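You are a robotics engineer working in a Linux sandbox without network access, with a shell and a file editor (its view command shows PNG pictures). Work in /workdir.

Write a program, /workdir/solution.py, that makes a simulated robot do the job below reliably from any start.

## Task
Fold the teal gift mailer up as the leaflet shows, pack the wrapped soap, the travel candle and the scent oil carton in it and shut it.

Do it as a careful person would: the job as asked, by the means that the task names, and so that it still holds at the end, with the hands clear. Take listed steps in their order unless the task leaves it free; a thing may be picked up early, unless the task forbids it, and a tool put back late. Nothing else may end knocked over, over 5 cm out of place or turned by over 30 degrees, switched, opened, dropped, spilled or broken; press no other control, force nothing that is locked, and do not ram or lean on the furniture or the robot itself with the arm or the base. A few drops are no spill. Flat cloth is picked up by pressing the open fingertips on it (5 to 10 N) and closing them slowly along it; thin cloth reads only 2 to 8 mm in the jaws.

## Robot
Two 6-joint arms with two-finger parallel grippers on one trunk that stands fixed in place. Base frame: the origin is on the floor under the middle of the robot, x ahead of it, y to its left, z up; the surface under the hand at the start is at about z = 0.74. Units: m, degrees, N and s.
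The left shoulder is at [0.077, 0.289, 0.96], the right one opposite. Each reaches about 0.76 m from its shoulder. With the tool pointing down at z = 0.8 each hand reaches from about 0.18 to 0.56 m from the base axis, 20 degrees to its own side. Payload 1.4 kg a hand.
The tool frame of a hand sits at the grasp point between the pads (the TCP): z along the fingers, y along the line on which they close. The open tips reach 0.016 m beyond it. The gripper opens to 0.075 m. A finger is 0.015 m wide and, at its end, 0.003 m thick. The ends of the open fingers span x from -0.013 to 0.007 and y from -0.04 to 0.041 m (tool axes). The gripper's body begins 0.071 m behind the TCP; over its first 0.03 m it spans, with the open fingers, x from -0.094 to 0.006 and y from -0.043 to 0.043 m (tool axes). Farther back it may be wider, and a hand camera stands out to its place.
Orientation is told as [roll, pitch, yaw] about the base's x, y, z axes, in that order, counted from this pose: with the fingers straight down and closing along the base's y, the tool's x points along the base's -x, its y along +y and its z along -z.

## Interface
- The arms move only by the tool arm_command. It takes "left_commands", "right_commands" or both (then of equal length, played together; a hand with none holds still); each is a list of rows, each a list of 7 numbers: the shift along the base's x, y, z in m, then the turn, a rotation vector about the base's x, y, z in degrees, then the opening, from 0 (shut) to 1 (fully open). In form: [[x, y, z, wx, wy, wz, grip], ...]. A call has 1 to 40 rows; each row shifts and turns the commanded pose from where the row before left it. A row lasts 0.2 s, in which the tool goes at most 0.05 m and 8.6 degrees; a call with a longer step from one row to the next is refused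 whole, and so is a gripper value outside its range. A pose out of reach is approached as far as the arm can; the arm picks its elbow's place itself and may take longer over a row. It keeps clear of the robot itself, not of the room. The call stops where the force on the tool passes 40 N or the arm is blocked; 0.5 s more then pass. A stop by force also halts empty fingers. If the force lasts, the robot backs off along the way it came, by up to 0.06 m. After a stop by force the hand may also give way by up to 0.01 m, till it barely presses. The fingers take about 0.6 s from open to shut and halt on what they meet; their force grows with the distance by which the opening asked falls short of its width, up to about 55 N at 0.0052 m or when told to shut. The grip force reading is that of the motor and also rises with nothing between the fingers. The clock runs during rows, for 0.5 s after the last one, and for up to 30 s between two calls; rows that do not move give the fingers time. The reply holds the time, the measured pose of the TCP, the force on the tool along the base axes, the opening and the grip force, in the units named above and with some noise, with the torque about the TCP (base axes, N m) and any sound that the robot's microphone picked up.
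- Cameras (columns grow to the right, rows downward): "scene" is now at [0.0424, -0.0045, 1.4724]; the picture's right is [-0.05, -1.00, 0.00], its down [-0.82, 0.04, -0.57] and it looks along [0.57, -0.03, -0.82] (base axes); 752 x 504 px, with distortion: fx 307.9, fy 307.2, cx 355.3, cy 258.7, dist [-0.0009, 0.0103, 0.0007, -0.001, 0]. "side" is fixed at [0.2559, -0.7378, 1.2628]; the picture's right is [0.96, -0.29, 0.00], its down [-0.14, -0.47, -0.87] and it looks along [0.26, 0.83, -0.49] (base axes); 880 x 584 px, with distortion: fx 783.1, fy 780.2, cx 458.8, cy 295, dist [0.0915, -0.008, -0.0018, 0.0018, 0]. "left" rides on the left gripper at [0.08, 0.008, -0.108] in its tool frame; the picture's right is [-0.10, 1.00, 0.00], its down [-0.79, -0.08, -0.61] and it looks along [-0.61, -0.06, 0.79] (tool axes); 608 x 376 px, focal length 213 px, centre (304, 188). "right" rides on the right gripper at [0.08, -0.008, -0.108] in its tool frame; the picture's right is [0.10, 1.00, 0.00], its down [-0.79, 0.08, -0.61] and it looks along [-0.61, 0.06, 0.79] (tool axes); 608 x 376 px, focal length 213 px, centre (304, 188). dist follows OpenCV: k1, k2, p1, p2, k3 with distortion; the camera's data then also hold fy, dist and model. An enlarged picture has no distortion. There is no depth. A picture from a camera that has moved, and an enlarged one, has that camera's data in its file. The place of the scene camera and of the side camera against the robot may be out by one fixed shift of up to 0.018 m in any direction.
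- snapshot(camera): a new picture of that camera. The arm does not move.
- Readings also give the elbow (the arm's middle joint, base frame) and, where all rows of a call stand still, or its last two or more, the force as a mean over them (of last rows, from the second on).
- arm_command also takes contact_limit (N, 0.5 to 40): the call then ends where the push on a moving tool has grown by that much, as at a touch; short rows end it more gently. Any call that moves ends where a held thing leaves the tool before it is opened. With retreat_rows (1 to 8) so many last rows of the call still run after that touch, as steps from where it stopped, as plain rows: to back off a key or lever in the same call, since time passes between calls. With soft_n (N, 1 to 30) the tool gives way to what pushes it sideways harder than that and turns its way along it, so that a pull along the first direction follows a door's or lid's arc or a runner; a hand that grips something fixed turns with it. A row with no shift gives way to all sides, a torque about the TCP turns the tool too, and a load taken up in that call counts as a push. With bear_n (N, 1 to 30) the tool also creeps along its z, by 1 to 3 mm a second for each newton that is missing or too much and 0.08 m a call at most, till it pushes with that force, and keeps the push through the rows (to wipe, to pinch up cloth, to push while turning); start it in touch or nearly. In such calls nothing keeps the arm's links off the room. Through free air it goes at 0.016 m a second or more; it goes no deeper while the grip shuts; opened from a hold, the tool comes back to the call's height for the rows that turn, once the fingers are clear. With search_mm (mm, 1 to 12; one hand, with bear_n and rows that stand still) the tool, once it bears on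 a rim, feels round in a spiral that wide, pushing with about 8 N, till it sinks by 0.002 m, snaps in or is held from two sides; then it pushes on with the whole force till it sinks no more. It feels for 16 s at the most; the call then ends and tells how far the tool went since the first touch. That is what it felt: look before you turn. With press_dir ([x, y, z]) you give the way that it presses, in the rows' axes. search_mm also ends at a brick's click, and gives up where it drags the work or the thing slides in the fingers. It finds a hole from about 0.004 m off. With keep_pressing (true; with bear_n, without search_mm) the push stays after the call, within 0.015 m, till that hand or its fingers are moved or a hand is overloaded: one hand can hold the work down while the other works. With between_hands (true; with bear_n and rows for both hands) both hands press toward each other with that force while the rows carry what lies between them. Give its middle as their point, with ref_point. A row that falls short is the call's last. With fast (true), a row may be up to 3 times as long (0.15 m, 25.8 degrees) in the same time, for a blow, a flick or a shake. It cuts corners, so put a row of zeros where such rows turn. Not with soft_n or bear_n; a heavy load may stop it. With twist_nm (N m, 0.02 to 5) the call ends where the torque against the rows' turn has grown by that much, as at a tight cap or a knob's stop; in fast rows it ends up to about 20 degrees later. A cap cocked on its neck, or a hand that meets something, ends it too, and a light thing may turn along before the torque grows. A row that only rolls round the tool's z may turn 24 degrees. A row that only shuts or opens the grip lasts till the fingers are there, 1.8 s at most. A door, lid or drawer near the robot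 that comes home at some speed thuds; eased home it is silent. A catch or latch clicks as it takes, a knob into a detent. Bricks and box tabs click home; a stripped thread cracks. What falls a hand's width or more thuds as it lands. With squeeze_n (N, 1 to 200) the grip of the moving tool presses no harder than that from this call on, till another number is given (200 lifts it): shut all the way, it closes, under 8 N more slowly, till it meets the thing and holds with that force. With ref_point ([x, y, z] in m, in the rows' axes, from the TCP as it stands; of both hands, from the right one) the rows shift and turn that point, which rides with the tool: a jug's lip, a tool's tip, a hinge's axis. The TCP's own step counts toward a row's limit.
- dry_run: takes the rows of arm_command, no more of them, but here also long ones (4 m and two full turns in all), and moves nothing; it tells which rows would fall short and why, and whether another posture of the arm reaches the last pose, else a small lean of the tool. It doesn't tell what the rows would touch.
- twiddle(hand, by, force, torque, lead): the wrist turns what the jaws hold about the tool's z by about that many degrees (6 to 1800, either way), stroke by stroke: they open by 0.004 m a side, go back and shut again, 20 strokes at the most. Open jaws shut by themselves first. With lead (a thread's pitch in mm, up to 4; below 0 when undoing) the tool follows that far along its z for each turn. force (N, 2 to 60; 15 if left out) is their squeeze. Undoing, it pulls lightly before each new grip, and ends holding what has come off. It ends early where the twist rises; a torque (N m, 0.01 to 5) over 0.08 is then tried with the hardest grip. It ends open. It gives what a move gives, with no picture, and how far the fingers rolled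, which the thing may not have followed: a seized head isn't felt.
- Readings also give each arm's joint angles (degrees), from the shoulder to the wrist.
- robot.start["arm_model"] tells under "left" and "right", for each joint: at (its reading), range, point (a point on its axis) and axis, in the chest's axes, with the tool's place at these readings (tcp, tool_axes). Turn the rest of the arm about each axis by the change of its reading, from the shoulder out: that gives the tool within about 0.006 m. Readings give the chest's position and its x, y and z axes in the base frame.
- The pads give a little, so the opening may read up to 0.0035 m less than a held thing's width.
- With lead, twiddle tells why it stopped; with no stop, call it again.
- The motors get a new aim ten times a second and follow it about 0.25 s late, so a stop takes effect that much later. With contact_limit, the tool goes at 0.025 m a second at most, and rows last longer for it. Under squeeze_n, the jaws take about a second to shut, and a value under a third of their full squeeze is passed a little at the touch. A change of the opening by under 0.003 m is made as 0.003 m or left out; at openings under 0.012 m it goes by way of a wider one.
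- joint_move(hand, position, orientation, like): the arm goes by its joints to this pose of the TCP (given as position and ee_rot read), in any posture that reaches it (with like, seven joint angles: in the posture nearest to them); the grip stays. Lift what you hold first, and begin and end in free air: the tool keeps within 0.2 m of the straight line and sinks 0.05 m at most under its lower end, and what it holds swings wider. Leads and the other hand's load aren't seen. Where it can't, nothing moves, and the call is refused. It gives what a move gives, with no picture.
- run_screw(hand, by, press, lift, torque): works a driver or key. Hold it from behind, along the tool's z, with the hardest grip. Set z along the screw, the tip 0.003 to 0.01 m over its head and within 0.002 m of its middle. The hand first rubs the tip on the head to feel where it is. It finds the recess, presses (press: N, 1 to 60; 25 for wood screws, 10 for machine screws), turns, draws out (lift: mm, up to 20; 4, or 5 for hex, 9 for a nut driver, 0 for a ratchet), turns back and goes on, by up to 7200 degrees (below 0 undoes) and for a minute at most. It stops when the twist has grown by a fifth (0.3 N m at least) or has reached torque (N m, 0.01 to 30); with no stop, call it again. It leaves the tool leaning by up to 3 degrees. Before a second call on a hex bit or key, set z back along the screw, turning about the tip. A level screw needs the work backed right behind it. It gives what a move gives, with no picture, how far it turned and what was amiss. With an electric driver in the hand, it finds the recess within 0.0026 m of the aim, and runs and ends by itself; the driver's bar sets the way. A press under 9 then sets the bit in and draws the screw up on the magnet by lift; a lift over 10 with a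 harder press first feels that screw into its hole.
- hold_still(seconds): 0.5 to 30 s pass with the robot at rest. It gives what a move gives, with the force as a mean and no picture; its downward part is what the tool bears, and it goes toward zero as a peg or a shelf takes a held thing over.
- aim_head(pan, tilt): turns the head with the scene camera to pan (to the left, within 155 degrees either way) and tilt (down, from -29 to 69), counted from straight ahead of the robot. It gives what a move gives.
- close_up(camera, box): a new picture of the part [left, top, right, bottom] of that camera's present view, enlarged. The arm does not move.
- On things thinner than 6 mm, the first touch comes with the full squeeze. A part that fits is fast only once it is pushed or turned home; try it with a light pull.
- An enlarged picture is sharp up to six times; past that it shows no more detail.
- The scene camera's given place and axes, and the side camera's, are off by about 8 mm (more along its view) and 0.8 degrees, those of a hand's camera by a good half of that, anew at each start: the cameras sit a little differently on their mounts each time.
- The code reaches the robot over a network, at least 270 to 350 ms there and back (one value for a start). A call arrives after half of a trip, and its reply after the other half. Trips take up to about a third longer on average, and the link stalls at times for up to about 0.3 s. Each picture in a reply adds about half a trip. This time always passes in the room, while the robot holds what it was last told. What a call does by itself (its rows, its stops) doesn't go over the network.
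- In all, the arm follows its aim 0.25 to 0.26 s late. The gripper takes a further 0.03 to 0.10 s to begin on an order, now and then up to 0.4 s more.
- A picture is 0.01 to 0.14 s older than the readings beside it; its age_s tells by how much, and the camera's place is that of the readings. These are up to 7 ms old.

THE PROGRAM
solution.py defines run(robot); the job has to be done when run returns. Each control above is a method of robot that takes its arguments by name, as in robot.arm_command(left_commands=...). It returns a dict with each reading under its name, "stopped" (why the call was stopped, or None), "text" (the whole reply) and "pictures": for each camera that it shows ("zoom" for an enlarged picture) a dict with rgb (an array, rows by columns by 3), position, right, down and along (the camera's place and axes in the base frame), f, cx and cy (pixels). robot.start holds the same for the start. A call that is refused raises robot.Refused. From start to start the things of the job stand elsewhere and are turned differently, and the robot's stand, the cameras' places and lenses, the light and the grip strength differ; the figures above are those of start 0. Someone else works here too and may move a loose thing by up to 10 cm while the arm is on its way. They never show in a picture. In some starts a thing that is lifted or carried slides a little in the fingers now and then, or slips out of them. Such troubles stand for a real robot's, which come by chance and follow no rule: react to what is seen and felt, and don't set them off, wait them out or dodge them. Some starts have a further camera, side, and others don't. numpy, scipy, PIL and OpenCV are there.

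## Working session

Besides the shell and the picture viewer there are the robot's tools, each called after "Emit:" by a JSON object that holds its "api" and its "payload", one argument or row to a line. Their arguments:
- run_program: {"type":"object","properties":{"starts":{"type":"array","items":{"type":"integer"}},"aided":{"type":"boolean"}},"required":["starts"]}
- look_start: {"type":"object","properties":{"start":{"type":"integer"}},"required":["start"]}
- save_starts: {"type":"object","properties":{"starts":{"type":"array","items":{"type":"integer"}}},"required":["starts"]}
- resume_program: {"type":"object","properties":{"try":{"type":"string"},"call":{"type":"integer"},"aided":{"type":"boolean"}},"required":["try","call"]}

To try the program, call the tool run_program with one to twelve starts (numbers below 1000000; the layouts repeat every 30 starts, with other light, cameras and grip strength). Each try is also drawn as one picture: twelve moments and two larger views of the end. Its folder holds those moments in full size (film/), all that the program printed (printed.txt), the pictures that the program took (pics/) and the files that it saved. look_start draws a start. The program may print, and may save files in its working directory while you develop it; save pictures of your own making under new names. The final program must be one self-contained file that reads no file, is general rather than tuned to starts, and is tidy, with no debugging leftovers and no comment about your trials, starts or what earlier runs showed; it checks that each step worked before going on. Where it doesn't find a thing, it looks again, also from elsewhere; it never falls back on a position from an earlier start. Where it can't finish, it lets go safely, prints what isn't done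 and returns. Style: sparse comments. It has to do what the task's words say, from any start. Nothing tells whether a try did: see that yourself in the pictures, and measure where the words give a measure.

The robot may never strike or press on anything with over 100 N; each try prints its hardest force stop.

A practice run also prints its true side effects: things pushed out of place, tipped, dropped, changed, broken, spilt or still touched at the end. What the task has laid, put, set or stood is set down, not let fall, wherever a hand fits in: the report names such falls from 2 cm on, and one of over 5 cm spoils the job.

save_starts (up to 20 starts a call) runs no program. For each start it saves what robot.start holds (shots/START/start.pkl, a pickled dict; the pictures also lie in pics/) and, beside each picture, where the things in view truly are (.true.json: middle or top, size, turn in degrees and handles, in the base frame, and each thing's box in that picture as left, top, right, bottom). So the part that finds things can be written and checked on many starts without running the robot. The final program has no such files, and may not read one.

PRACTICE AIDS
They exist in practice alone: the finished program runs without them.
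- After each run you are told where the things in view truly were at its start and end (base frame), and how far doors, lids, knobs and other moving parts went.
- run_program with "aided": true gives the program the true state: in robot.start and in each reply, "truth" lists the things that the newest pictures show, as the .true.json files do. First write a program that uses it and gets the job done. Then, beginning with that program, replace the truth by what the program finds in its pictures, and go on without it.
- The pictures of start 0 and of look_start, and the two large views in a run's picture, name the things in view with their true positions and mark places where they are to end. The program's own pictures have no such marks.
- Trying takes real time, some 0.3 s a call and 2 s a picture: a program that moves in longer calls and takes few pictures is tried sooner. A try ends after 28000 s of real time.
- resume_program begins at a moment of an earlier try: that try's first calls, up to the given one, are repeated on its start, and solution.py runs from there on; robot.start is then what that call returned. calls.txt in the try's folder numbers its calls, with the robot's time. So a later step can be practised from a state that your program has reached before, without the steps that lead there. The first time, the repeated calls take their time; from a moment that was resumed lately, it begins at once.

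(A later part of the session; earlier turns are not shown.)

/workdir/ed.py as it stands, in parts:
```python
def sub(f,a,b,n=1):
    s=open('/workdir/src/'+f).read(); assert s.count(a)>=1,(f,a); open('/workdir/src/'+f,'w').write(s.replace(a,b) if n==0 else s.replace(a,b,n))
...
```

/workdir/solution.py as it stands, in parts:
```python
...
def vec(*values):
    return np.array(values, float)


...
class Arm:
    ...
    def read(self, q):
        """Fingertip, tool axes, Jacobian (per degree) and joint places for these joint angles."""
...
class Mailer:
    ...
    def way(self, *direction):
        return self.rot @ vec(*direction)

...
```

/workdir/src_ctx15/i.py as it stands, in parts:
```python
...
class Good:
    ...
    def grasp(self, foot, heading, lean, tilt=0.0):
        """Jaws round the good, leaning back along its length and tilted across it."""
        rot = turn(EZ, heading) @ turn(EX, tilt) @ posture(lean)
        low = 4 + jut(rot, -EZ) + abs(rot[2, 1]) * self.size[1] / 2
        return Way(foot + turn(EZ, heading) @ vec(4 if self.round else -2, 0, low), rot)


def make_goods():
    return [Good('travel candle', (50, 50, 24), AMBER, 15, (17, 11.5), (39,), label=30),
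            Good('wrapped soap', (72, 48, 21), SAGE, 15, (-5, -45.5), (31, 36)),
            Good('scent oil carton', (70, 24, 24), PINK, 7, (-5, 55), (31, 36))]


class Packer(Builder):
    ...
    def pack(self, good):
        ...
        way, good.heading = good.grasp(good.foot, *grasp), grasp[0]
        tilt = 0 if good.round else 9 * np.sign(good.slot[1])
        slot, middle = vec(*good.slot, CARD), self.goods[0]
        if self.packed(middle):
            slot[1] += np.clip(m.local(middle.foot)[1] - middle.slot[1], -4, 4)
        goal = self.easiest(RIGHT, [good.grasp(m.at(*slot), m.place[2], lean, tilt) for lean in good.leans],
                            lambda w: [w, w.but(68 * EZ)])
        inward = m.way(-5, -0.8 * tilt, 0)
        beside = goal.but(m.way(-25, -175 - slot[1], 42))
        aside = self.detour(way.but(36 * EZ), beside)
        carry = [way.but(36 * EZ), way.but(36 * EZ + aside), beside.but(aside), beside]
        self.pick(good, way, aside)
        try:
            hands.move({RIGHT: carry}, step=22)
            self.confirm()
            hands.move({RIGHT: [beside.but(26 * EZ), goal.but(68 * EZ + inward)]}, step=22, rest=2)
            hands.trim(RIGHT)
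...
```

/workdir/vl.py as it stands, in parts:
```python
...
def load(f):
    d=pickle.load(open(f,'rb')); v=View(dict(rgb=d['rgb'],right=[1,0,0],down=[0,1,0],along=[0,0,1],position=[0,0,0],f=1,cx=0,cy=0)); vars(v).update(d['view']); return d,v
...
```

```bash
cd /workdir && cat src/g.py src/h.py
```

```text
# ---------------------------------------------------------------- handling the card


def jut(rot, direction):
    """How far the end of a finger stands out from its middle in a direction."""
    x, _, z = direction @ rot
    return max(6.2 * x, -4.5 * x) + 1.3 * (1 - z)


def pressing(point, rot, force=0.0):
    return Way(point + jut(rot, -EZ) * EZ, rot, 0, -force * EZ)


def behind(mailer, name, point, rot, push=0.0, draw=0.0, clear=0.0):
    """A fingertip on the outside of a panel, pushing it in and toward its crease."""
    (axes, shift), outward = mailer.frames()[name], PANELS[name].outward
    normal = axes[:, 2]
    return Way(axes @ vec(*point, 0) + shift - (jut(rot, normal) + clear) * normal, rot, 0,
               push * normal - draw * axes @ outward)


def moment(name, angle, rest):
    """Roughly what it takes, in N mm, to bend a crease from its rest to an angle."""
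    kind = name if isinstance(name, str) else name[0]
    limit = {'front': 230, 'back': 230, 'lid': 170, 'tuck': 140, 'front ear': 50, 'back ear': 50}.get(kind, 105)
    return limit * np.clip((angle - rest) / max(12, 0.7 * rest), 0, 1)


def rest_after(peak):
    """The angle to which a crease springs back."""
    return max(0.0, 0.6 * (peak - 16))


def first_fit(options, margin):
    """The first option with a good margin of reach, or else the best one."""
    best = (-np.inf, None)
    for option in options:
        best = max(best, (margin(option), option), key=lambda pair: pair[0])
        if best[0] > 6:
            break
    if best[0] < 2: say('   posture', best[1] if isinstance(best[1], tuple) else '', best[0])  # dev
    return best[1]


class Handler(Station):
    untouched = False  # nothing has been folded since the last look
    room = 16  # how much bare table the folding needs round the blank

    def easiest(self, side, options, ways):
        return first_fit(options, lambda option: min(map(self.hands.arms[side].margin, ways(option))))

    def stance(self, side, postures, point, force=0.0, height=CARD):
        """Tool axes with which a fingertip can bear on a point of the mailer."""
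        m = self.mailer
        return m.rot @ posture(*self.easiest(
            side, postures, lambda p: [pressing(m.at(*point, height), m.rot @ posture(*p), force)]))

    def travel(self, side, way, height=90):
        """Go to a waypoint by way of a safe height, slowing down toward the end."""
        tip, rot = self.hands.pose(side)
        level = max(TABLE + height, min(tip[2], way.tip[2]))
        drop = max(0, level - way.tip[2])
        self.hands.move({side: [Way((*tip[:2], max(level, tip[2])), rot, self.hands.gaps[side]), way.but(drop * EZ)]
                         + [way.but(z * EZ) for z in (26, 13, 5, 0) if z < drop]}, rest=2)
        self.hands.trim(side)
        if self.untouched:
            self.confirm()

    def press(self, spots, force):
        """Set fingertips on the card and bear down: spots gives a point and tool axes for each hand."""
        for side, (point, rot) in spots.items():
            self.travel(side, pressing(point + 8 * EZ, rot))
        self.hands.move({s: [pressing(p - 2 * EZ, rot)] * 2 + [pressing(p, rot, force)]
                         for s, (p, rot) in spots.items()}, step=8)

    def hold(self, side, point, postures, force, height=CARD):
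        self.press({side: (self.mailer.at(*point, height), self.stance(side, postures, point, force, height))}, force)

    def lift_off(self, *sides, height=30):
        ways = {s: Way(*self.hands.pose(s), self.hands.gaps[s]) for s in sides}
        self.hands.move({s: [way, way.but(height * EZ)] for s, way in ways.items()})

    def pry(self, side, name, edge, span, rot, top):
        """Bend a flat flap up with one hand: one finger bears on the card behind the crease, the
        other takes the flap by its cut edge, and the hand rocks over the first."""
        hands, panel = self.hands, PANELS[name]
        out, axis = self.mailer.rot @ panel.outward, self.mailer.rot @ panel.axis
        pivot = self.mailer.at(*edge, CARD + jut(rot, -EZ)) - span * out

        def rocked(angle, lift, gap, inner=0.0, outer=0.0):
            half = turn(axis, angle) @ out * (gap / 2 + 1)
            return Way(pivot + half + lift * EZ, turn(axis, angle) @ rot, gap,
                       -(inner + outer) * EZ, (inner - outer) * np.cross(half, EZ))

        wide = span + 5
        self.travel(side, rocked(-2.3, 6, wide))
        hands.move({side: [rocked(-2.3, -2, wide)] * 2 + [rocked(-2.3, 0, wide, 22, 5)]}, step=6)
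        hands.move({side: rocked(-2.3, 0, span - 1, 22, 5).but(gap=0)}, squeeze_n=12, rest=7)
        tr(self, f'pinched {hands.gap(side):.1f}', side)  # dev
        if hands.gap(side) < span - 15:
            self.room += 6 * (name == ('inner', RIGHT))
            raise Halted('the edge is not in the jaws')
        hands.move({side: [rocked(a, 0, span - 1, 25, -min(3, a / 4)).but(gap=0) for a in np.linspace(0, top, 8)]})
        tr(self, f'rocked {hands.gap(side):.1f}', side)  # dev
        hands.move({side: [rocked(top, 0, span - 1, 12).but(gap=span + 12)] * 2 + [
            rocked(top / 2, 0, span + 12, 4), rocked(top / 2, 50, span + 12)]}, squeeze_n=200)

    def sweep(self, side, path, angles, most=4.0):
        """Follow path(angle, extra push) through the angles, pushing harder where the fingertip falls behind."""
        extra, self.untouched = 0.0, False
        for start, end in zip(angles, angles[1:]):
            steps = np.linspace(start, end, 4)[1:]
            for _ in range(3):
                self.hands.move({side: [path(a, extra) for a in steps]}, step=12)
                way = path(end, 0.0)
                lag = (way.tip - self.hands.tip(side)) @ unit(path(end, 1.0).force - way.force)
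                extra, steps = np.clip(extra + 0.15 * lag, 0, most), [end]
                trace(self, f'  a{end:.0f} extra {extra:.1f}', side, way)  # dev
                if lag < 5:
                    break

    def follow(self, side, ways, most, gain=0.11, near=5.5):
        """Take the fingertip through the waypoints, with more force where it is held back. Returns its last lag."""
        hands, extra, self.untouched = self.hands, np.zeros(3), False
        for way in ways:
            for _ in range(3):
                hands.move({side: way.but(force=way.force + extra)}, step=10)
                lag = way.tip - hands.tip(side)
                extra = np.clip(extra + gain * lag, -most, most)
                trace(self, f'  gap {way.gap:.0f} extra {extra @ self.mailer.rot}', side, way)  # dev
                if np.linalg.norm(lag) < near:
                    break
            if np.linalg.norm(lag) > 16:
                break
        return np.linalg.norm(lag)

    def on_wall(self, side, place, lean, down=0.0):
        """Jaws shut on the top of a side wall."""
        m, along = Mailer(place), -12 if self.mailer.angles['wing', side] < 45 else -19
        return Way(m.at(along, 90 * side, 39), m.rot @ posture(lean), 0, -down * EZ)

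    def grip_wall(self, side, down, *places):
        """Take the box by a side wall, in a way that also suits these other places."""
        place, leans = self.mailer.place, (33, 39, 44, 27) if self.mailer.angles['wing', side] < 45 else (40, 45, 36)
        lean = self.easiest(side, leans, lambda b: [self.on_wall(side, p, b, down) for p in (place, *places)])
        way = self.on_wall(side, place, lean)
        self.travel(side, way.but(38 * EZ, gap=30), height=110)
        self.hands.move({side: way.but(gap=30)}, step=15, rest=1)
        self.hands.move({side: way}, squeeze_n=25, rest=5)
        if not 6 < self.hands.gap(side) < 12:
            self.attend(side)
            raise Halted('the wall is not in the jaws')
        self.hands.move({side: self.on_wall(side, place, lean, down)}, step=8)
        return lean

    def let_go_wall(self, side):
        way = Way(*self.hands.pose(side), 28)
        self.hands.move({side: [way.but(gap=0), way, way, way.but(-45 * way.rot[:, 2]), way.but(
            -45 * way.rot[:, 2] + 50 * EZ)]}, step=20, squeeze_n=200)

    def slide_box(self, route):
        """Slide the box along a list of places, held by a side wall."""
        side = max(filter(self.mailer.stands, SIDES),
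                   key=lambda s: min(self.hands.arms[s].margin(self.on_wall(s, p, 36)) for p in (route[0], route[-1])))
        lean = self.grip_wall(side, 1.0, route[-1])
        self.hands.move({side: [self.on_wall(side, p, lean, 1.0) for p in route]}, step=15, rest=2)
        self.let_go_wall(side)
        self.mailer.place = route[-1].copy()

    def slide_blank(self, route, force=6):
        """Slide the unfolded mailer along a list of places, with a fingertip on each side panel."""
        def ways(side, lean, places):
            rot = posture(lean[0], side * lean[1], side * lean[2])
            return [pressing(Mailer(place).at(-10, 118 * side, CARD), rot, force) for place in places]

        def margin(side, lean):
            places = route[::2] + route[-1:]
            return min(self.hands.arms[side].margin(way, Mailer(place, self.mailer.angles).surface())
                       for place, way in zip(places, ways(side, lean, places)))

        leans = ((10, 15, 0), (15, 30, -45), (25, 38, -45), (0, 15, -60), (-12, 15, -80), (-22, 10, -80))
        paths = {s: ways(s, first_fit(leans, lambda lean: margin(s, lean)), route) for s in SIDES}
        self.press({s: (self.mailer.at(-10, 118 * s, CARD), path[0].rot) for s, path in paths.items()}, force)
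        drag = 0.42 * force + 2
        self.hands.move({s: [b.but(force=b.force + drag * unit(b.tip - a.tip)) for a, b in zip(path, path[1:])]
                         for s, path in paths.items()}, step=15, rest=1)
        self.lift_off(*SIDES)
        self.mailer.place = route[-1].copy()

    def route(self, ideal, room, slack=1.5):
        """A way over the bare table to the best place for the work, or None if the mailer lies well enough.
        Each row of ideal gives a y, and the x and heading that suit the arms there."""
        m, table = self.mailer, self.table
        foot = m.local(m.surface())
        foot = foot[foot[:, 2] < 65]
        shift, (ys, xs, headings) = np.mean([arm.shift for arm in self.hands.arms.values()], 0), np.array(ideal).T
        fingers = [vec(x, 222 * side, 0) for side in SIDES if not m.stands(side) for x in (-25, 5)]

        def clearance(place, extra=()):
            return table.clearance(np.vstack([foot, *extra]) @ turn(EZ, place[2]).T + place)

        def cost(place):
            x, y = place[:2] - shift[:2]
            overhang = max(0, table.edge + 95 - place[0])
            return (((x - np.interp(y, ys, xs)) / 22) ** 2 + ((place[2] - np.interp(y, ys, headings)) / 4.5) ** 2
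                    + ((y - ys[0]) / 60) ** 2 + (overhang / 8) ** 2)

        now, cramped = clearance(m.place), max(0, 0.75 * room - clearance(m.place, fingers))
        places = np.mgrid[340:500:8, 20:360:8, -6:26:2].reshape(3, -1).T.astype(float)
        for goal in sorted(places, key=cost):
            if cost(m.place) + cramped / 2 < 1.15 * cost(goal) + slack:
                return None
            for detour in (0, 40, 80, 130) if clearance(goal, fingers) >= room else ():
                stops = [m.place, m.place + detour * EY, goal + detour * EY, goal]
                route = [m.place] + [p for a, b in zip(stops, stops[1:]) for p in np.linspace(
                    a, b, int(np.ceil(np.linalg.norm((b - a) * [1, 1, 3]) / 25)) + 1)[1:]]
                if min(map(clearance, route)) >= min(now - 3, 8):
                    return route
        return None

# ---------------------------------------------------------------- making the box

# How the hand stands (lean back, lean aside, roll) at each angle of an ear, stroke by stroke.
FRONT_STROKE = [(-70, 15, 15, -60), (-30, 15, 35, -60), (30, 22, 40, -60), (90, 15, 40, -60), (150, 3, 40, -60)]
FIRST_BACK_STROKE = [(-20, 10, 54, 0), (10, 15, 45, 0), (50, 20, 45, 0), (90, 20, 45, 8)]
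LAST_BACK_STROKE = [(90, 35, 42, -90), (125, 32, 35, -90)]


class Builder(Handler):
    def __init__(self, robot):
        super().__init__(robot)
        self.pried = set()

    def pry_front(self):
        rot = self.stance(LEFT, [(0, a, -90) for a in (0, 12, -12)], (-80, 50), 27)
        self.pry(LEFT, 'front', (-108.7, 50), 60, rot, 32 if self.mailer.angles['front'] < 4 else 40)

    def scoop(self, point, roll=15.0, force=(0, 0, 0)):
        """The open left hand, lying low, with its lower fingertip at a point."""
        rot = self.mailer.rot @ slant(LEFT, 25, 22) @ turn(EZ, roll)
        return Way(point + rot[:, 1] * FULL_GAP / 2 * np.sign(rot[2, 1]), rot, FULL_GAP, force)

    def raise_back(self):
        """Pressing the bent front flap flat tips the rest of the blank up, and a finger gets under the lid."""
        m, hands = self.mailer, self.hands
        spot, rot = m.at(-88, -30, CARD), self.stance(RIGHT, [(20, -35, 90), (30, -40, 90)], (-88, -30), 8)
        self.travel(RIGHT, pressing(spot + (10 + 40 * sin(m.angles['front'])) * EZ, rot))
        self.untouched = False
        hands.move({RIGHT: [pressing(spot, rot), pressing(spot, rot, 8)]}, step=8)
        self.travel(LEFT, self.scoop(m.at(120, 165, 17)), height=150)
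        hands.move({LEFT: [self.scoop(m.at(145, 110, 17)), self.scoop(m.at(157, 85, 25))]}, step=15)
        tr(self, 'under', LEFT, RIGHT, fresh=True)  # dev
        self.lift_off(RIGHT)
        self.hold(RIGHT, (-25, -30), [(30, -35, 90), (35, -40, 90)], 16)

        def at(angle):
            normal = m.way(-sin(angle), 0, cos(angle))
            return self.scoop(m.at(54 + 104 * cos(angle), 85, 104 * sin(angle)), 0.55 * angle + 7, 2 * normal)

        hands.move({LEFT: [at(a) for a in (30, 50, 70, 90)]}, step=15, rest=1)
        tr(self, 'raised', LEFT, RIGHT, fresh=True)  # dev
        hands.move({LEFT: [at(a) for a in (75, 60, 45, 30)] + [at(30).but(m.way(-25, 100, 30), force=0 * EZ)]}, step=20)
        self.lift_off(RIGHT, height=15)
        m.angles['back'] = 40

    def before_front(self, rest):
        """The left fingertip's path on the outside of the front wall."""
        m = self.mailer
        rot = self.stance(LEFT, [(b, 20, -90) for b in (30, 25, 20, 15)], (-112, 42))
        lean = np.degrees(np.arctan2(rot[:, 2] @ m.way(1, 0, 0), -rot[2, 2]))

        def at(angle, extra=0.0, clear=0.0):
            radius = np.interp(angle, (15, 45, 100, 140), (47, 45, 45, 43))
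            clear += (54.6 - radius) * np.tan(np.radians(np.clip(100 - lean - angle, 0, 60)))
            push = (moment('front', angle, rest) + 27 * max(0, angle - 134)) / radius
            draw = push * np.interp(angle, (30, 70), (0.7, 0))
            return behind(m.folded({'front': angle}), 'front', (-54.1 - radius, 42), rot, push + extra, draw, clear)

        start = at(rest, clear=6)
        start.tip[2] = max(start.tip[2], TABLE + jut(rot, -EZ) + 2)
        self.travel(LEFT, start.but(m.way(-6, 0, 0)))
        return at

    def fold_front(self, peak=154):
        self.hold(RIGHT, (20, -35), [(10, -45, 0), (18, -45, 0), (25, -45, 0)], 22)
        rest = self.mailer.angles['front']
        at = self.before_front(rest)
        self.sweep(LEFT, at, [*np.linspace(rest, 130, int((130 - rest) / 20) + 2), (130 + peak) / 2, peak])
        tr(self, 'peak', LEFT, RIGHT, fresh=True)  # dev
        self.hands.move({LEFT: [at(a) for a in (140, 130, 115, 100)] + [at(88, 0, 12)]}, step=15)
        self.lift_off(LEFT, height=50)
        self.lift_off(RIGHT, height=60)
        self.mailer.angles['front'] = rest_after(peak)

    def behind_lid(self, angle, extra=0.0, rest=999.0, slid=0.0):
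        """The left fingertip behind the lid, with the back wall at this angle; slid takes it down onto the wall."""
        m, radius = self.mailer, 106 - 63 * slid
        toward, rise = np.interp(angle, (60, 110), (25, 10)), np.interp(angle, (60, 110), (22, 33)) + 27 * slid
        push = (moment('back', angle, rest) + 27 * max(0, angle - 134)) / radius
        return behind(m.folded({'back': angle}), 'back', (54.1 + radius, 76 - 14 * slid),
                      m.rot @ slant(LEFT, toward, rise), push + extra)

    def reach_behind_lid(self):
        start = self.behind_lid(self.mailer.angles['back'] - 14)
        self.travel(LEFT, start.but(-90 * start.rot[:, 2]))
        self.untouched = False
        self.hands.move({LEFT: start}, step=20)

    def fold_back(self, peak=152):
        m, rest = self.mailer, self.mailer.angles['back']
        self.hold(RIGHT, (-15, -122), [(0, -40, 0), (10, -45, 0)], 22)
        self.reach_behind_lid()
        self.sweep(LEFT, lambda a, extra: self.behind_lid(a, extra, rest), np.linspace(rest, 126, 4), most=1)
        self.hands.move({LEFT: [self.behind_lid(124, 0, 68, k) for k in (0.25, 0.5, 0.75, 1)]}, step=12, rest=1)
        self.sweep(LEFT, lambda a, extra: self.behind_lid(a, extra, 68, 1), [124, 134, (134 + peak) / 2, peak])
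        tr(self, 'peak', LEFT, RIGHT, fresh=True)  # dev
        ways = [self.behind_lid(a, 0, 86, 1) for a in (140, 130, 115, 100, 85)]
        self.hands.move({LEFT: ways + [ways[-1].but(m.way(25, 0, 0)), ways[-1].but(m.way(25, 120, 60))]}, step=18)
        self.lift_off(RIGHT)
        m.angles['back'] = rest_after(peak)

    def stroke_ear(self, name, stroke, peak):
        m, side = self.mailer, name[1]
        rest, (angles, *leans), end = m.angles[name], np.array(stroke).T, np.sign(PANELS[name].outline[0, 0])

        def at(angle, rest, clear=0.0):
            back, aside, roll = (np.interp(angle, angles, lean) for lean in leans)
            rot = m.rot @ posture(back, side * aside, side * roll)
            return behind(m.folded({name: angle}), name, (71 * end, 126 * side), rot,
                          moment(name, angle, rest) / 36, 0, clear)

        start, after = at(min(rest, 75) - 8, rest, clear=22), max(rest, rest_after(peak))
        self.travel(side, start.but(m.way(12 * end * (rest < 20), 45 * side, 40)), height=70)
        self.untouched = False
        self.hands.move({side: [start] + [at(a, rest) for a in np.arange(peak, rest - 8, -12)[::-1]]}, step=15, rest=1)
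        tr(self, f'ear {peak:.0f}', side, fresh=True)  # dev
        ways = [at(after + k * (peak - after), after, c) for k, c in ((0.7, 0), (0.4, 2), (0.1, 6), (-0.1, 10))]
        self.hands.move({side: ways + [ways[-1].but(m.way(0, 55 * side, 55))]}, step=20)
        m.angles[name] = after

    def hold_panel(self, side):
        self.hold(side, (0, 125 * side), [(b, a * side, -90 * side) for b, a in ((15, 25), (20, 40))], 20)

    def fold_ears(self, side, least=82):
        angles, front, back = self.mailer.angles, ('front ear', side), ('back ear', side)
        if angles['outer', -side] < 20:
            self.hold_panel(-side)
        else:
            self.grip_wall(-side, 12)
        if angles[back] < 25:
            self.stroke_ear(back, FIRST_BACK_STROKE, 86)
        if angles[front] < least:
            self.stroke_ear(front, FRONT_STROKE, 164)
        if angles[back] < least:
            self.stroke_ear(back, LAST_BACK_STROKE, 164)
        self.withdraw(-side)

    def square_walls(self):
        """Nudge the front and back wall upright, so that the ears lie under the side walls' tops."""
        m = self.mailer
        self.hold_panel(RIGHT)
        self.reach_behind_lid()
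        ways = [self.behind_lid(a, 0, 78) for a in (80, 90, 98, 98, 88, 76, 68)]
        self.hands.move({LEFT: ways + [ways[-1].but(m.way(0, 120, 30))]}, step=15)
        self.hands.move({LEFT: Way(m.at(-110, 200, 130), m.rot @ posture(20, 20, -90))})
        at = self.before_front(m.angles['front'])
        self.hands.move({LEFT: [at(85), at(96, 1), at(96, 1), at(88), at(78, 0, 10)]}, step=8)
        self.lift_off(LEFT, RIGHT, height=50)
        m.angles.update(front=85, back=85)

    def pry_side(self, side, top=35):
        """Lift the free edge of a side panel. Beside a raised lid, the hand has to lean and keep to the front."""
        m, name = self.mailer, ('inner', side)
        edges = ({27: (-10, 208.8), 21: (-27, 211.2), 34: (-10, 208.8), 15: (-32, 211.2)} if m.angles['back'] > 25
                 else {lean: (0, 208.8) for lean in (8, -3, 18, 28, -14)})

        def margin(option):
            hand, lean = option
            return min(self.hands.arms[hand].margin(pressing(
                m.at(edges[lean][0], y * side, z), m.rot @ turn(PANELS[name].axis, rock) @ posture(lean), 27))
                for y, z, rock in ((178, 9, 0), (174, 20, top)))

        hand, lean = first_fit([(hand, lean) for lean in edges for hand in (side, -side)], margin)
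        self.pry(hand, name, edges[lean] * vec(1, side), 60, m.rot @ posture(lean), top)
        m.angles[name] = 12
        self.pried.add(side)

    def rolling(self, side, angle, lean):
        """The finger that rolls a side wall over. The angle is that of the inner wall against the table."""
        m = self.mailer
        outer, top, inner = ((name, side) for name in ('outer', 'top', 'inner'))
        first = m.angles[top] + m.angles[inner]
        wall = np.clip(angle - first - np.interp(angle - first, (0, 30), (0, 15)), m.angles[outer], 90)
        strip = np.clip(angle - wall - m.angles[inner] - 10, m.angles[top], 80)
        shape = m.folded({outer: wall, top: strip, inner: angle - wall - strip})
        reach = np.interp(angle, (min(first, 30), 55), (38, 17))
        rot = m.rot @ posture(np.interp(angle, (55, 110), (15, lean)),
                              side * np.interp(angle, (55, 110, 170), (45, 25, 0)))
        way = behind(shape, inner, (0, (155.1 + reach) * side), rot)
        push = np.interp(angle, (115, 130), (1.4, 4.6))
        gap = np.interp(angle, (115, 150), (0, 1)) * max(0, 110 - side * m.local(way.tip)[1])
        return way.but(side * gap / 2 * rot[:, 1], gap=gap,
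                       force=push * m.way(0, -side * sin(min(angle, 180)), cos(min(angle, 180))))

    def astride(self, side, lean, gap, height, down=0.0, clear=0.0):
        """Open jaws on both sides of a side wall, the outer finger close to it."""
        m = self.mailer
        return Way(m.at(0, side * (94.6 + clear - gap / 2), height), m.rot @ posture(lean), gap, -down * EZ)

    def shearing(self, side, lean, tilt, along=-5.0, height=17.0, squeeze=36.0):
        """Jaws shut on a side wall and tilted toward the box, which drives the inner wall down."""
        m = self.mailer
        rot = m.rot @ turn(EX, side * tilt) @ posture(lean)
        return Way(m.at(along, 85 * side, height) + side * rot[:, 1] * (4.5 * cos(tilt) + 20 * sin(tilt)), rot, 0,
                   -16 * EZ, m.way(side * squeeze * 35 * min(1, tilt / 3), 0, 0))

    def wall_lean(self, side):
        return self.easiest(side, (27, 33, 39), lambda b: [self.shearing(side, b, tilt) for tilt in (0, 17)])

    def hold_base(self, side):
        """Bear on the base, with the hand leaning between the front wall and the lid."""
        m, out = self.mailer, 40 if self.mailer.stands(side) else 56
        spots = [(m.at(75 * sin(back) / cos(back) - 46, out * side, CARD), m.rot @ posture(back, aside * side))
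                 for back, aside in ((23, 15), (19, 17), (15, 20), (32, 20))]
        self.press({side: self.easiest(side, spots, lambda spot: [pressing(*spot, 18)])}, 18)

    def shear_home(self, side, lean, squeeze):
        """With the jaws astride a rolled wall: reach down, pinch it, drive the tabs into their slots and let go."""
        m, hands, down, self.untouched = self.mailer, self.hands, 1.0, False
        for _ in range(7):
            hands.move({side: self.astride(side, lean, 32, 21, down)}, step=6, rest=1)
            tr(self, f'down {down:.1f} {hands.gap(side):.1f}', side, fresh=True)  # dev
            high = m.local(hands.tip(side))[2] - 21
            if -5 < high < 4:
                break
            down = down + min(0.25 * high, 2) if high > 0 else min(down, 1) + 0.15 * high
        hands.move({side: [self.astride(side, lean, gap, 21, 1) for gap in (28, 24, 20, 16)]}, step=6)
        hands.move({side: self.astride(side, lean, 9, 21, 1).but(gap=0)}, squeeze_n=squeeze, rest=5)
        along, _, height = m.local(hands.tip(side))
        tr(self, f'pinched {hands.gap(side):.1f}', side, fresh=True)  # dev
        if not 6 < hands.gap(side) < 14:
            raise Halted('the side wall is not in the jaws')
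        m.angles.update(locked(side))
        if hands.tip(-side)[2] < TABLE + 50:
            self.park(-side)
        for tilt in (0, 9, 14, 18, 22):
            home = hands.clicks >= 2
            hands.move({side: self.shearing(side, lean, tilt, along, height, squeeze)}, step=5, rest=1)
            tr(self, f'tilt {tilt} {hands.gap(side):.1f}', side, fresh=True)  # dev
            if home and tilt > 10:
                break
        if not hands.clicks:
            # A wall that has not locked springs against the jaws, and would take the box up with them.
            self.hold_base(-side)
        # Jaws that straighten up while they squeeze would draw the tabs out again.
        for share in (0.65, 0.35, 0.15):
            way = self.shearing(side, lean, tilt, along, height, (share + 0.1) * squeeze)
            hands.move({side: way.but(force=share * way.force)}, step=5, squeeze_n=share * squeeze)
            tr(self, f'ease {share} {hands.gap(side):.1f}', side, fresh=True)  # dev
        loose = self.shearing(side, lean, tilt, along, height, 0).but(force=-2 * EZ, gap=16 + tilt)
        hands.move({side: [way.but(force=loose.force, gap=loose.gap), loose]})
        tr(self, f'loose {hands.gap(side):.1f}', side, fresh=True)  # dev
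        hands.move({side: [self.astride(side, lean, *step) for step in (
            (36, 30, 0, 6), (44, 60, 0, 12), (60, 125, 0, 15))]}, step=12, squeeze_n=200)

    def roll_over(self, side, lean):
        """Get a fingertip under the pried edge and roll the side panel up and over."""
        m, hands, first = self.mailer, self.hands, self.mailer.rolled(side)
        start = self.rolling(side, first, lean).but(force=0 * EZ)
        if first < 30:
            start.tip = m.at(0, 197 * side, jut(start.rot, -EZ))
            outside = start.but(m.way(0, 22 * side, 0))
            self.travel(side, outside.but(7 * EZ))
            hands.move({side: outside.but(-6 * EZ)}, step=6, rest=1)
            say('   table', hands.tip(side)[2] - start.tip[2])  # dev
            start.tip[2] = outside.tip[2] = min(hands.tip(side)[2], start.tip[2] + 5) + 2.5
            hands.move({side: [outside.but(4 * EZ), outside, start]}, step=10)
            tr(self, 'under', side)  # dev
        else:
            self.travel(side, start.but(m.way(0, 25 * side * sin(first), -25 * cos(first))), height=130)
            hands.move({side: start}, step=10)
        self.pried.discard(side)
        hands.move({side: [self.rolling(side, a, lean) for a in np.arange(195, first + 4, -7.8)[::-1]]}, step=15)
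        tr(self, 'rolled', side, fresh=True)  # dev
        if m.local(hands.tip(side))[2] < 43:
            raise Halted('the side panel has not come along')

    def roll_again(self, side, lean):
        """Raise a curled side panel that has sprung back with the outer finger, and bend it in with the inner one."""
        m, name = self.mailer, ('outer', side)
        first = m.angles[name]

        def at(wall, tilt, gap, down=0.0, clear=0.0):
            rot = m.rot @ turn(EX, -side * tilt) @ posture(lean * (1 - tilt / 100))
            way = behind(m.folded({name: wall}), name, (0, 136 * side), rot, 2 * (not clear), 0, clear)
            return way.but(-side * gap / 2 * rot[:, 1], gap=gap, force=way.force - down * EZ)

        start = at(first, 47, 75, clear=10)
        self.travel(side, start.but(-60 * start.rot[:, 2]), height=150)
        rising = [at(a, 47, np.interp(a, (60, 90), (75, 62))) for a in np.linspace(first, 90, 5)]
        self.hands.move({side: [start, *rising, at(90, 30, 50, 1), at(90, 15, 42, 3), at(90, 5, 38, 4)]}, step=10)

    def flatten_wing(self, side):
        """Bend a wing back, out of the way of the rising side panel."""
        m, name = self.mailer, ('wing', side)
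        rest = max(12, m.angles[name])

        def at(angle, push=0.0, clear=0.0):
            shape = m.folded({name: angle, 'lid': m.angles['lid'] - 3 * push})
            return behind(shape, name, (168, 116 * side), m.rot @ slant(side, 70, 35), -push, 0, -clear)

        start = at(rest, clear=25)
        self.travel(side, start.but(-40 * start.rot[:, 2]), height=140)
        self.hands.move({side: [start] + [at(a, 2.4) for a in np.linspace(rest, -0.6 * rest - 4, 5)]}, step=10, rest=2)
        tr(self, 'wing', side, fresh=True)  # dev
        away = at(rest / 2, clear=15)
        self.hands.move({side: [away, away.but(-50 * away.rot[:, 2]), away.but(m.way(-40, 100 * side, 25))]}, step=20)
        m.angles[name] = 0

    def roll_side(self, side):
        m, lean = self.mailer, self.wall_lean(side)
        self.attend(side)
        self.hold_base(-side)
        if m.angles['wing', side] > (2 if m.stands(-side) else 25):
            self.flatten_wing(side)
        if m.angles['top', side] + m.angles['inner', side] < 65:
            self.roll_over(side, lean)
            self.hands.move({side: self.astride(side, lean, 36, 44, 2, 8)}, step=5)
        else:
            self.roll_again(side, lean)
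        tr(self, 'bent', side, fresh=True)  # dev
        self.hands.move({side: self.astride(side, lean, 33, 33, 2, 1)}, step=5)
        self.shear_home(side, lean, 36)

    def seat_side(self, side):
        """Another go at the tabs of a wall that stands but has not clicked home."""
        lean = self.wall_lean(side)
        self.attend(side)
        self.travel(side, self.astride(side, lean, 32, 80, 0, 10), height=110)
        self.hands.move({side: self.astride(side, lean, 32, 30, 0, 10)}, step=12)
        self.shear_home(side, lean, 55)
```

```bash
cd /workdir && python3 - <<'E'
import pickle
c=pickle.load(open('runs/087_start125/ck_end.pkl','rb'))
for k,v in c['truth'].items():
    if any(s in k for s in ('right wall top','right inner','lid','tuck','front wall')) or k=='teal gift mailer': print(v)
E
```

```text
{'name': 'teal gift mailer', 'centre': [0.435, 0.091, 0.742], 'size': [0.186, 0.108, 0.003], 'yaw': -91.0, 'tilt': 0, 'foot_top_z': [0.74, 0.743]}
{'name': 'teal gift mailer front wall', 'centre': [0.381, 0.092, 0.769], 'moves': 'turns', 'axis': [0.02, 1.0, 0.0], 'pivot': [0.381, 0.092, 0.742], 'now': 89.4, 'shut_open': [90.0, 0.0]}
{'name': 'teal gift mailer right wall top', 'centre': [0.433, 0.001, 0.796], 'moves': 'turns', 'axis': [-1.0, 0.02, 0.0], 'pivot': [0.433, -0.003, 0.797], 'now': 94.9, 'shut_open': [90.0, 0.0]}
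{'name': 'teal gift mailer right inner wall', 'centre': [0.433, 0.004, 0.769], 'handles': [[0.433, 0.005, 0.75]], 'moves': 'turns', 'axis': [-1.0, 0.02, 0.0], 'pivot': [0.433, 0.004, 0.796], 'now': 84.3, 'shut_open': [90.0, 0.0]}
{'name': 'teal gift mailer left lid wing', 'centre': [0.437, 0.171, 0.774], 'handles': [[0.426, 0.17, 0.756]], 'moves': 'turns', 'axis': [-1.0, 0.02, -0.04], 'pivot': [0.439, 0.173, 0.794], 'now': 94.3, 'shut_open': [90.0, 0.0]}
{'name': 'teal gift mailer lid', 'centre': [0.435, 0.091, 0.794], 'moves': 'turns', 'axis': [-0.02, -1.0, 0.0], 'pivot': [0.488, 0.09, 0.796], 'now': 91.5, 'shut_open': [90.0, 0.0]}
{'name': 'teal gift mailer tuck flap', 'centre': [0.384, 0.092, 0.768], 'handles': [[0.384, 0.092, 0.752]], 'moves': 'turns', 'axis': [-0.02, -1.0, 0.0], 'pivot': [0.383, 0.092, 0.792], 'now': 88.0, 'shut_open': [90.0, 0.0]}
{'name': 'teal gift mailer right lid wing', 'centre': [0.434, 0.01, 0.774], 'handles': [[0.424, 0.012, 0.756]], 'moves': 'turns', 'axis': [1.0, -0.02, 0.04], 'pivot': [0.436, 0.009, 0.794], 'now': 94.0, 'shut_open': [90.0, 0.0]}
```

```bash
cd /workdir && python3 - <<'E'
from ed import *
sub('i.py',"vec(4 if self.round else -2, 0, low)","vec(4 if self.round else -8, 0, low)")
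sub('i.py',"(-5, -45.5), (31, 36)","(1, -45.5), (31, 36)")
sub('i.py',"(-5, 55), (31, 36)","(1, 55), (31, 36)")
sub('i.py',"m.way(-25, -175 - slot[1], 42)","m.way(-25, -175 - slot[1], 42)")
E
cat mk.sh s.py; sh mk.sh </dev/null; python3 -c "import ast;ast.parse(open('solution.py').read())"; tail -5 solution.py
```

```text
cd /workdir; cat $(ls src/?.py) src/dev.py - > solution.py; python3 -m py_compile solution.py && echo built
import sys,glob,re
for d in sorted(glob.glob(f'runs/{sys.argv[1]}*')):
    L=open(d+'/printed.txt').read().splitlines(); out=[]
    for l in L:
        if l.startswith('=='): w=l.split(); out.append(f'{w[1]}@{w[3]}')
        elif 'HALTED' in l: out.append('['+l.strip()[7:70]+']')
        elif l.startswith(('Not done','The mailer','END','GIVEUP','Trace')) or 'Error' in l: out.append('\n   '+l[:170])
        elif l.startswith('   posture'): out.append('<p'+l.split()[-1]+'>')
    print(d[5:],' '.join(out),'t=',(re.findall(r't=(\d+)',' '.join(L)) or [0])[-1])
built
def adopt(robot,tr,name,angles):
    j=resume(robot,Job,tr,name); h=j.hands; h.state.update({k:v for k,v in robot.start.items() if k!='pictures'}); h.goals={}
    h.told={s:h.reading(s) for s in SIDES}; h.gaps={s:h.gap(s) for s in SIDES}; h.trims={s:0 for s in SIDES}
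    j.mailer=find_mailer(j.overview(),Mailer((420,120,5)).folded(angles),range(-30,31,3),200)[0]; return j
SHUTTING={**locked(LEFT),**locked(RIGHT),('wing',1):92,('wing',-1):92,'lid':42,'tuck':66}
```

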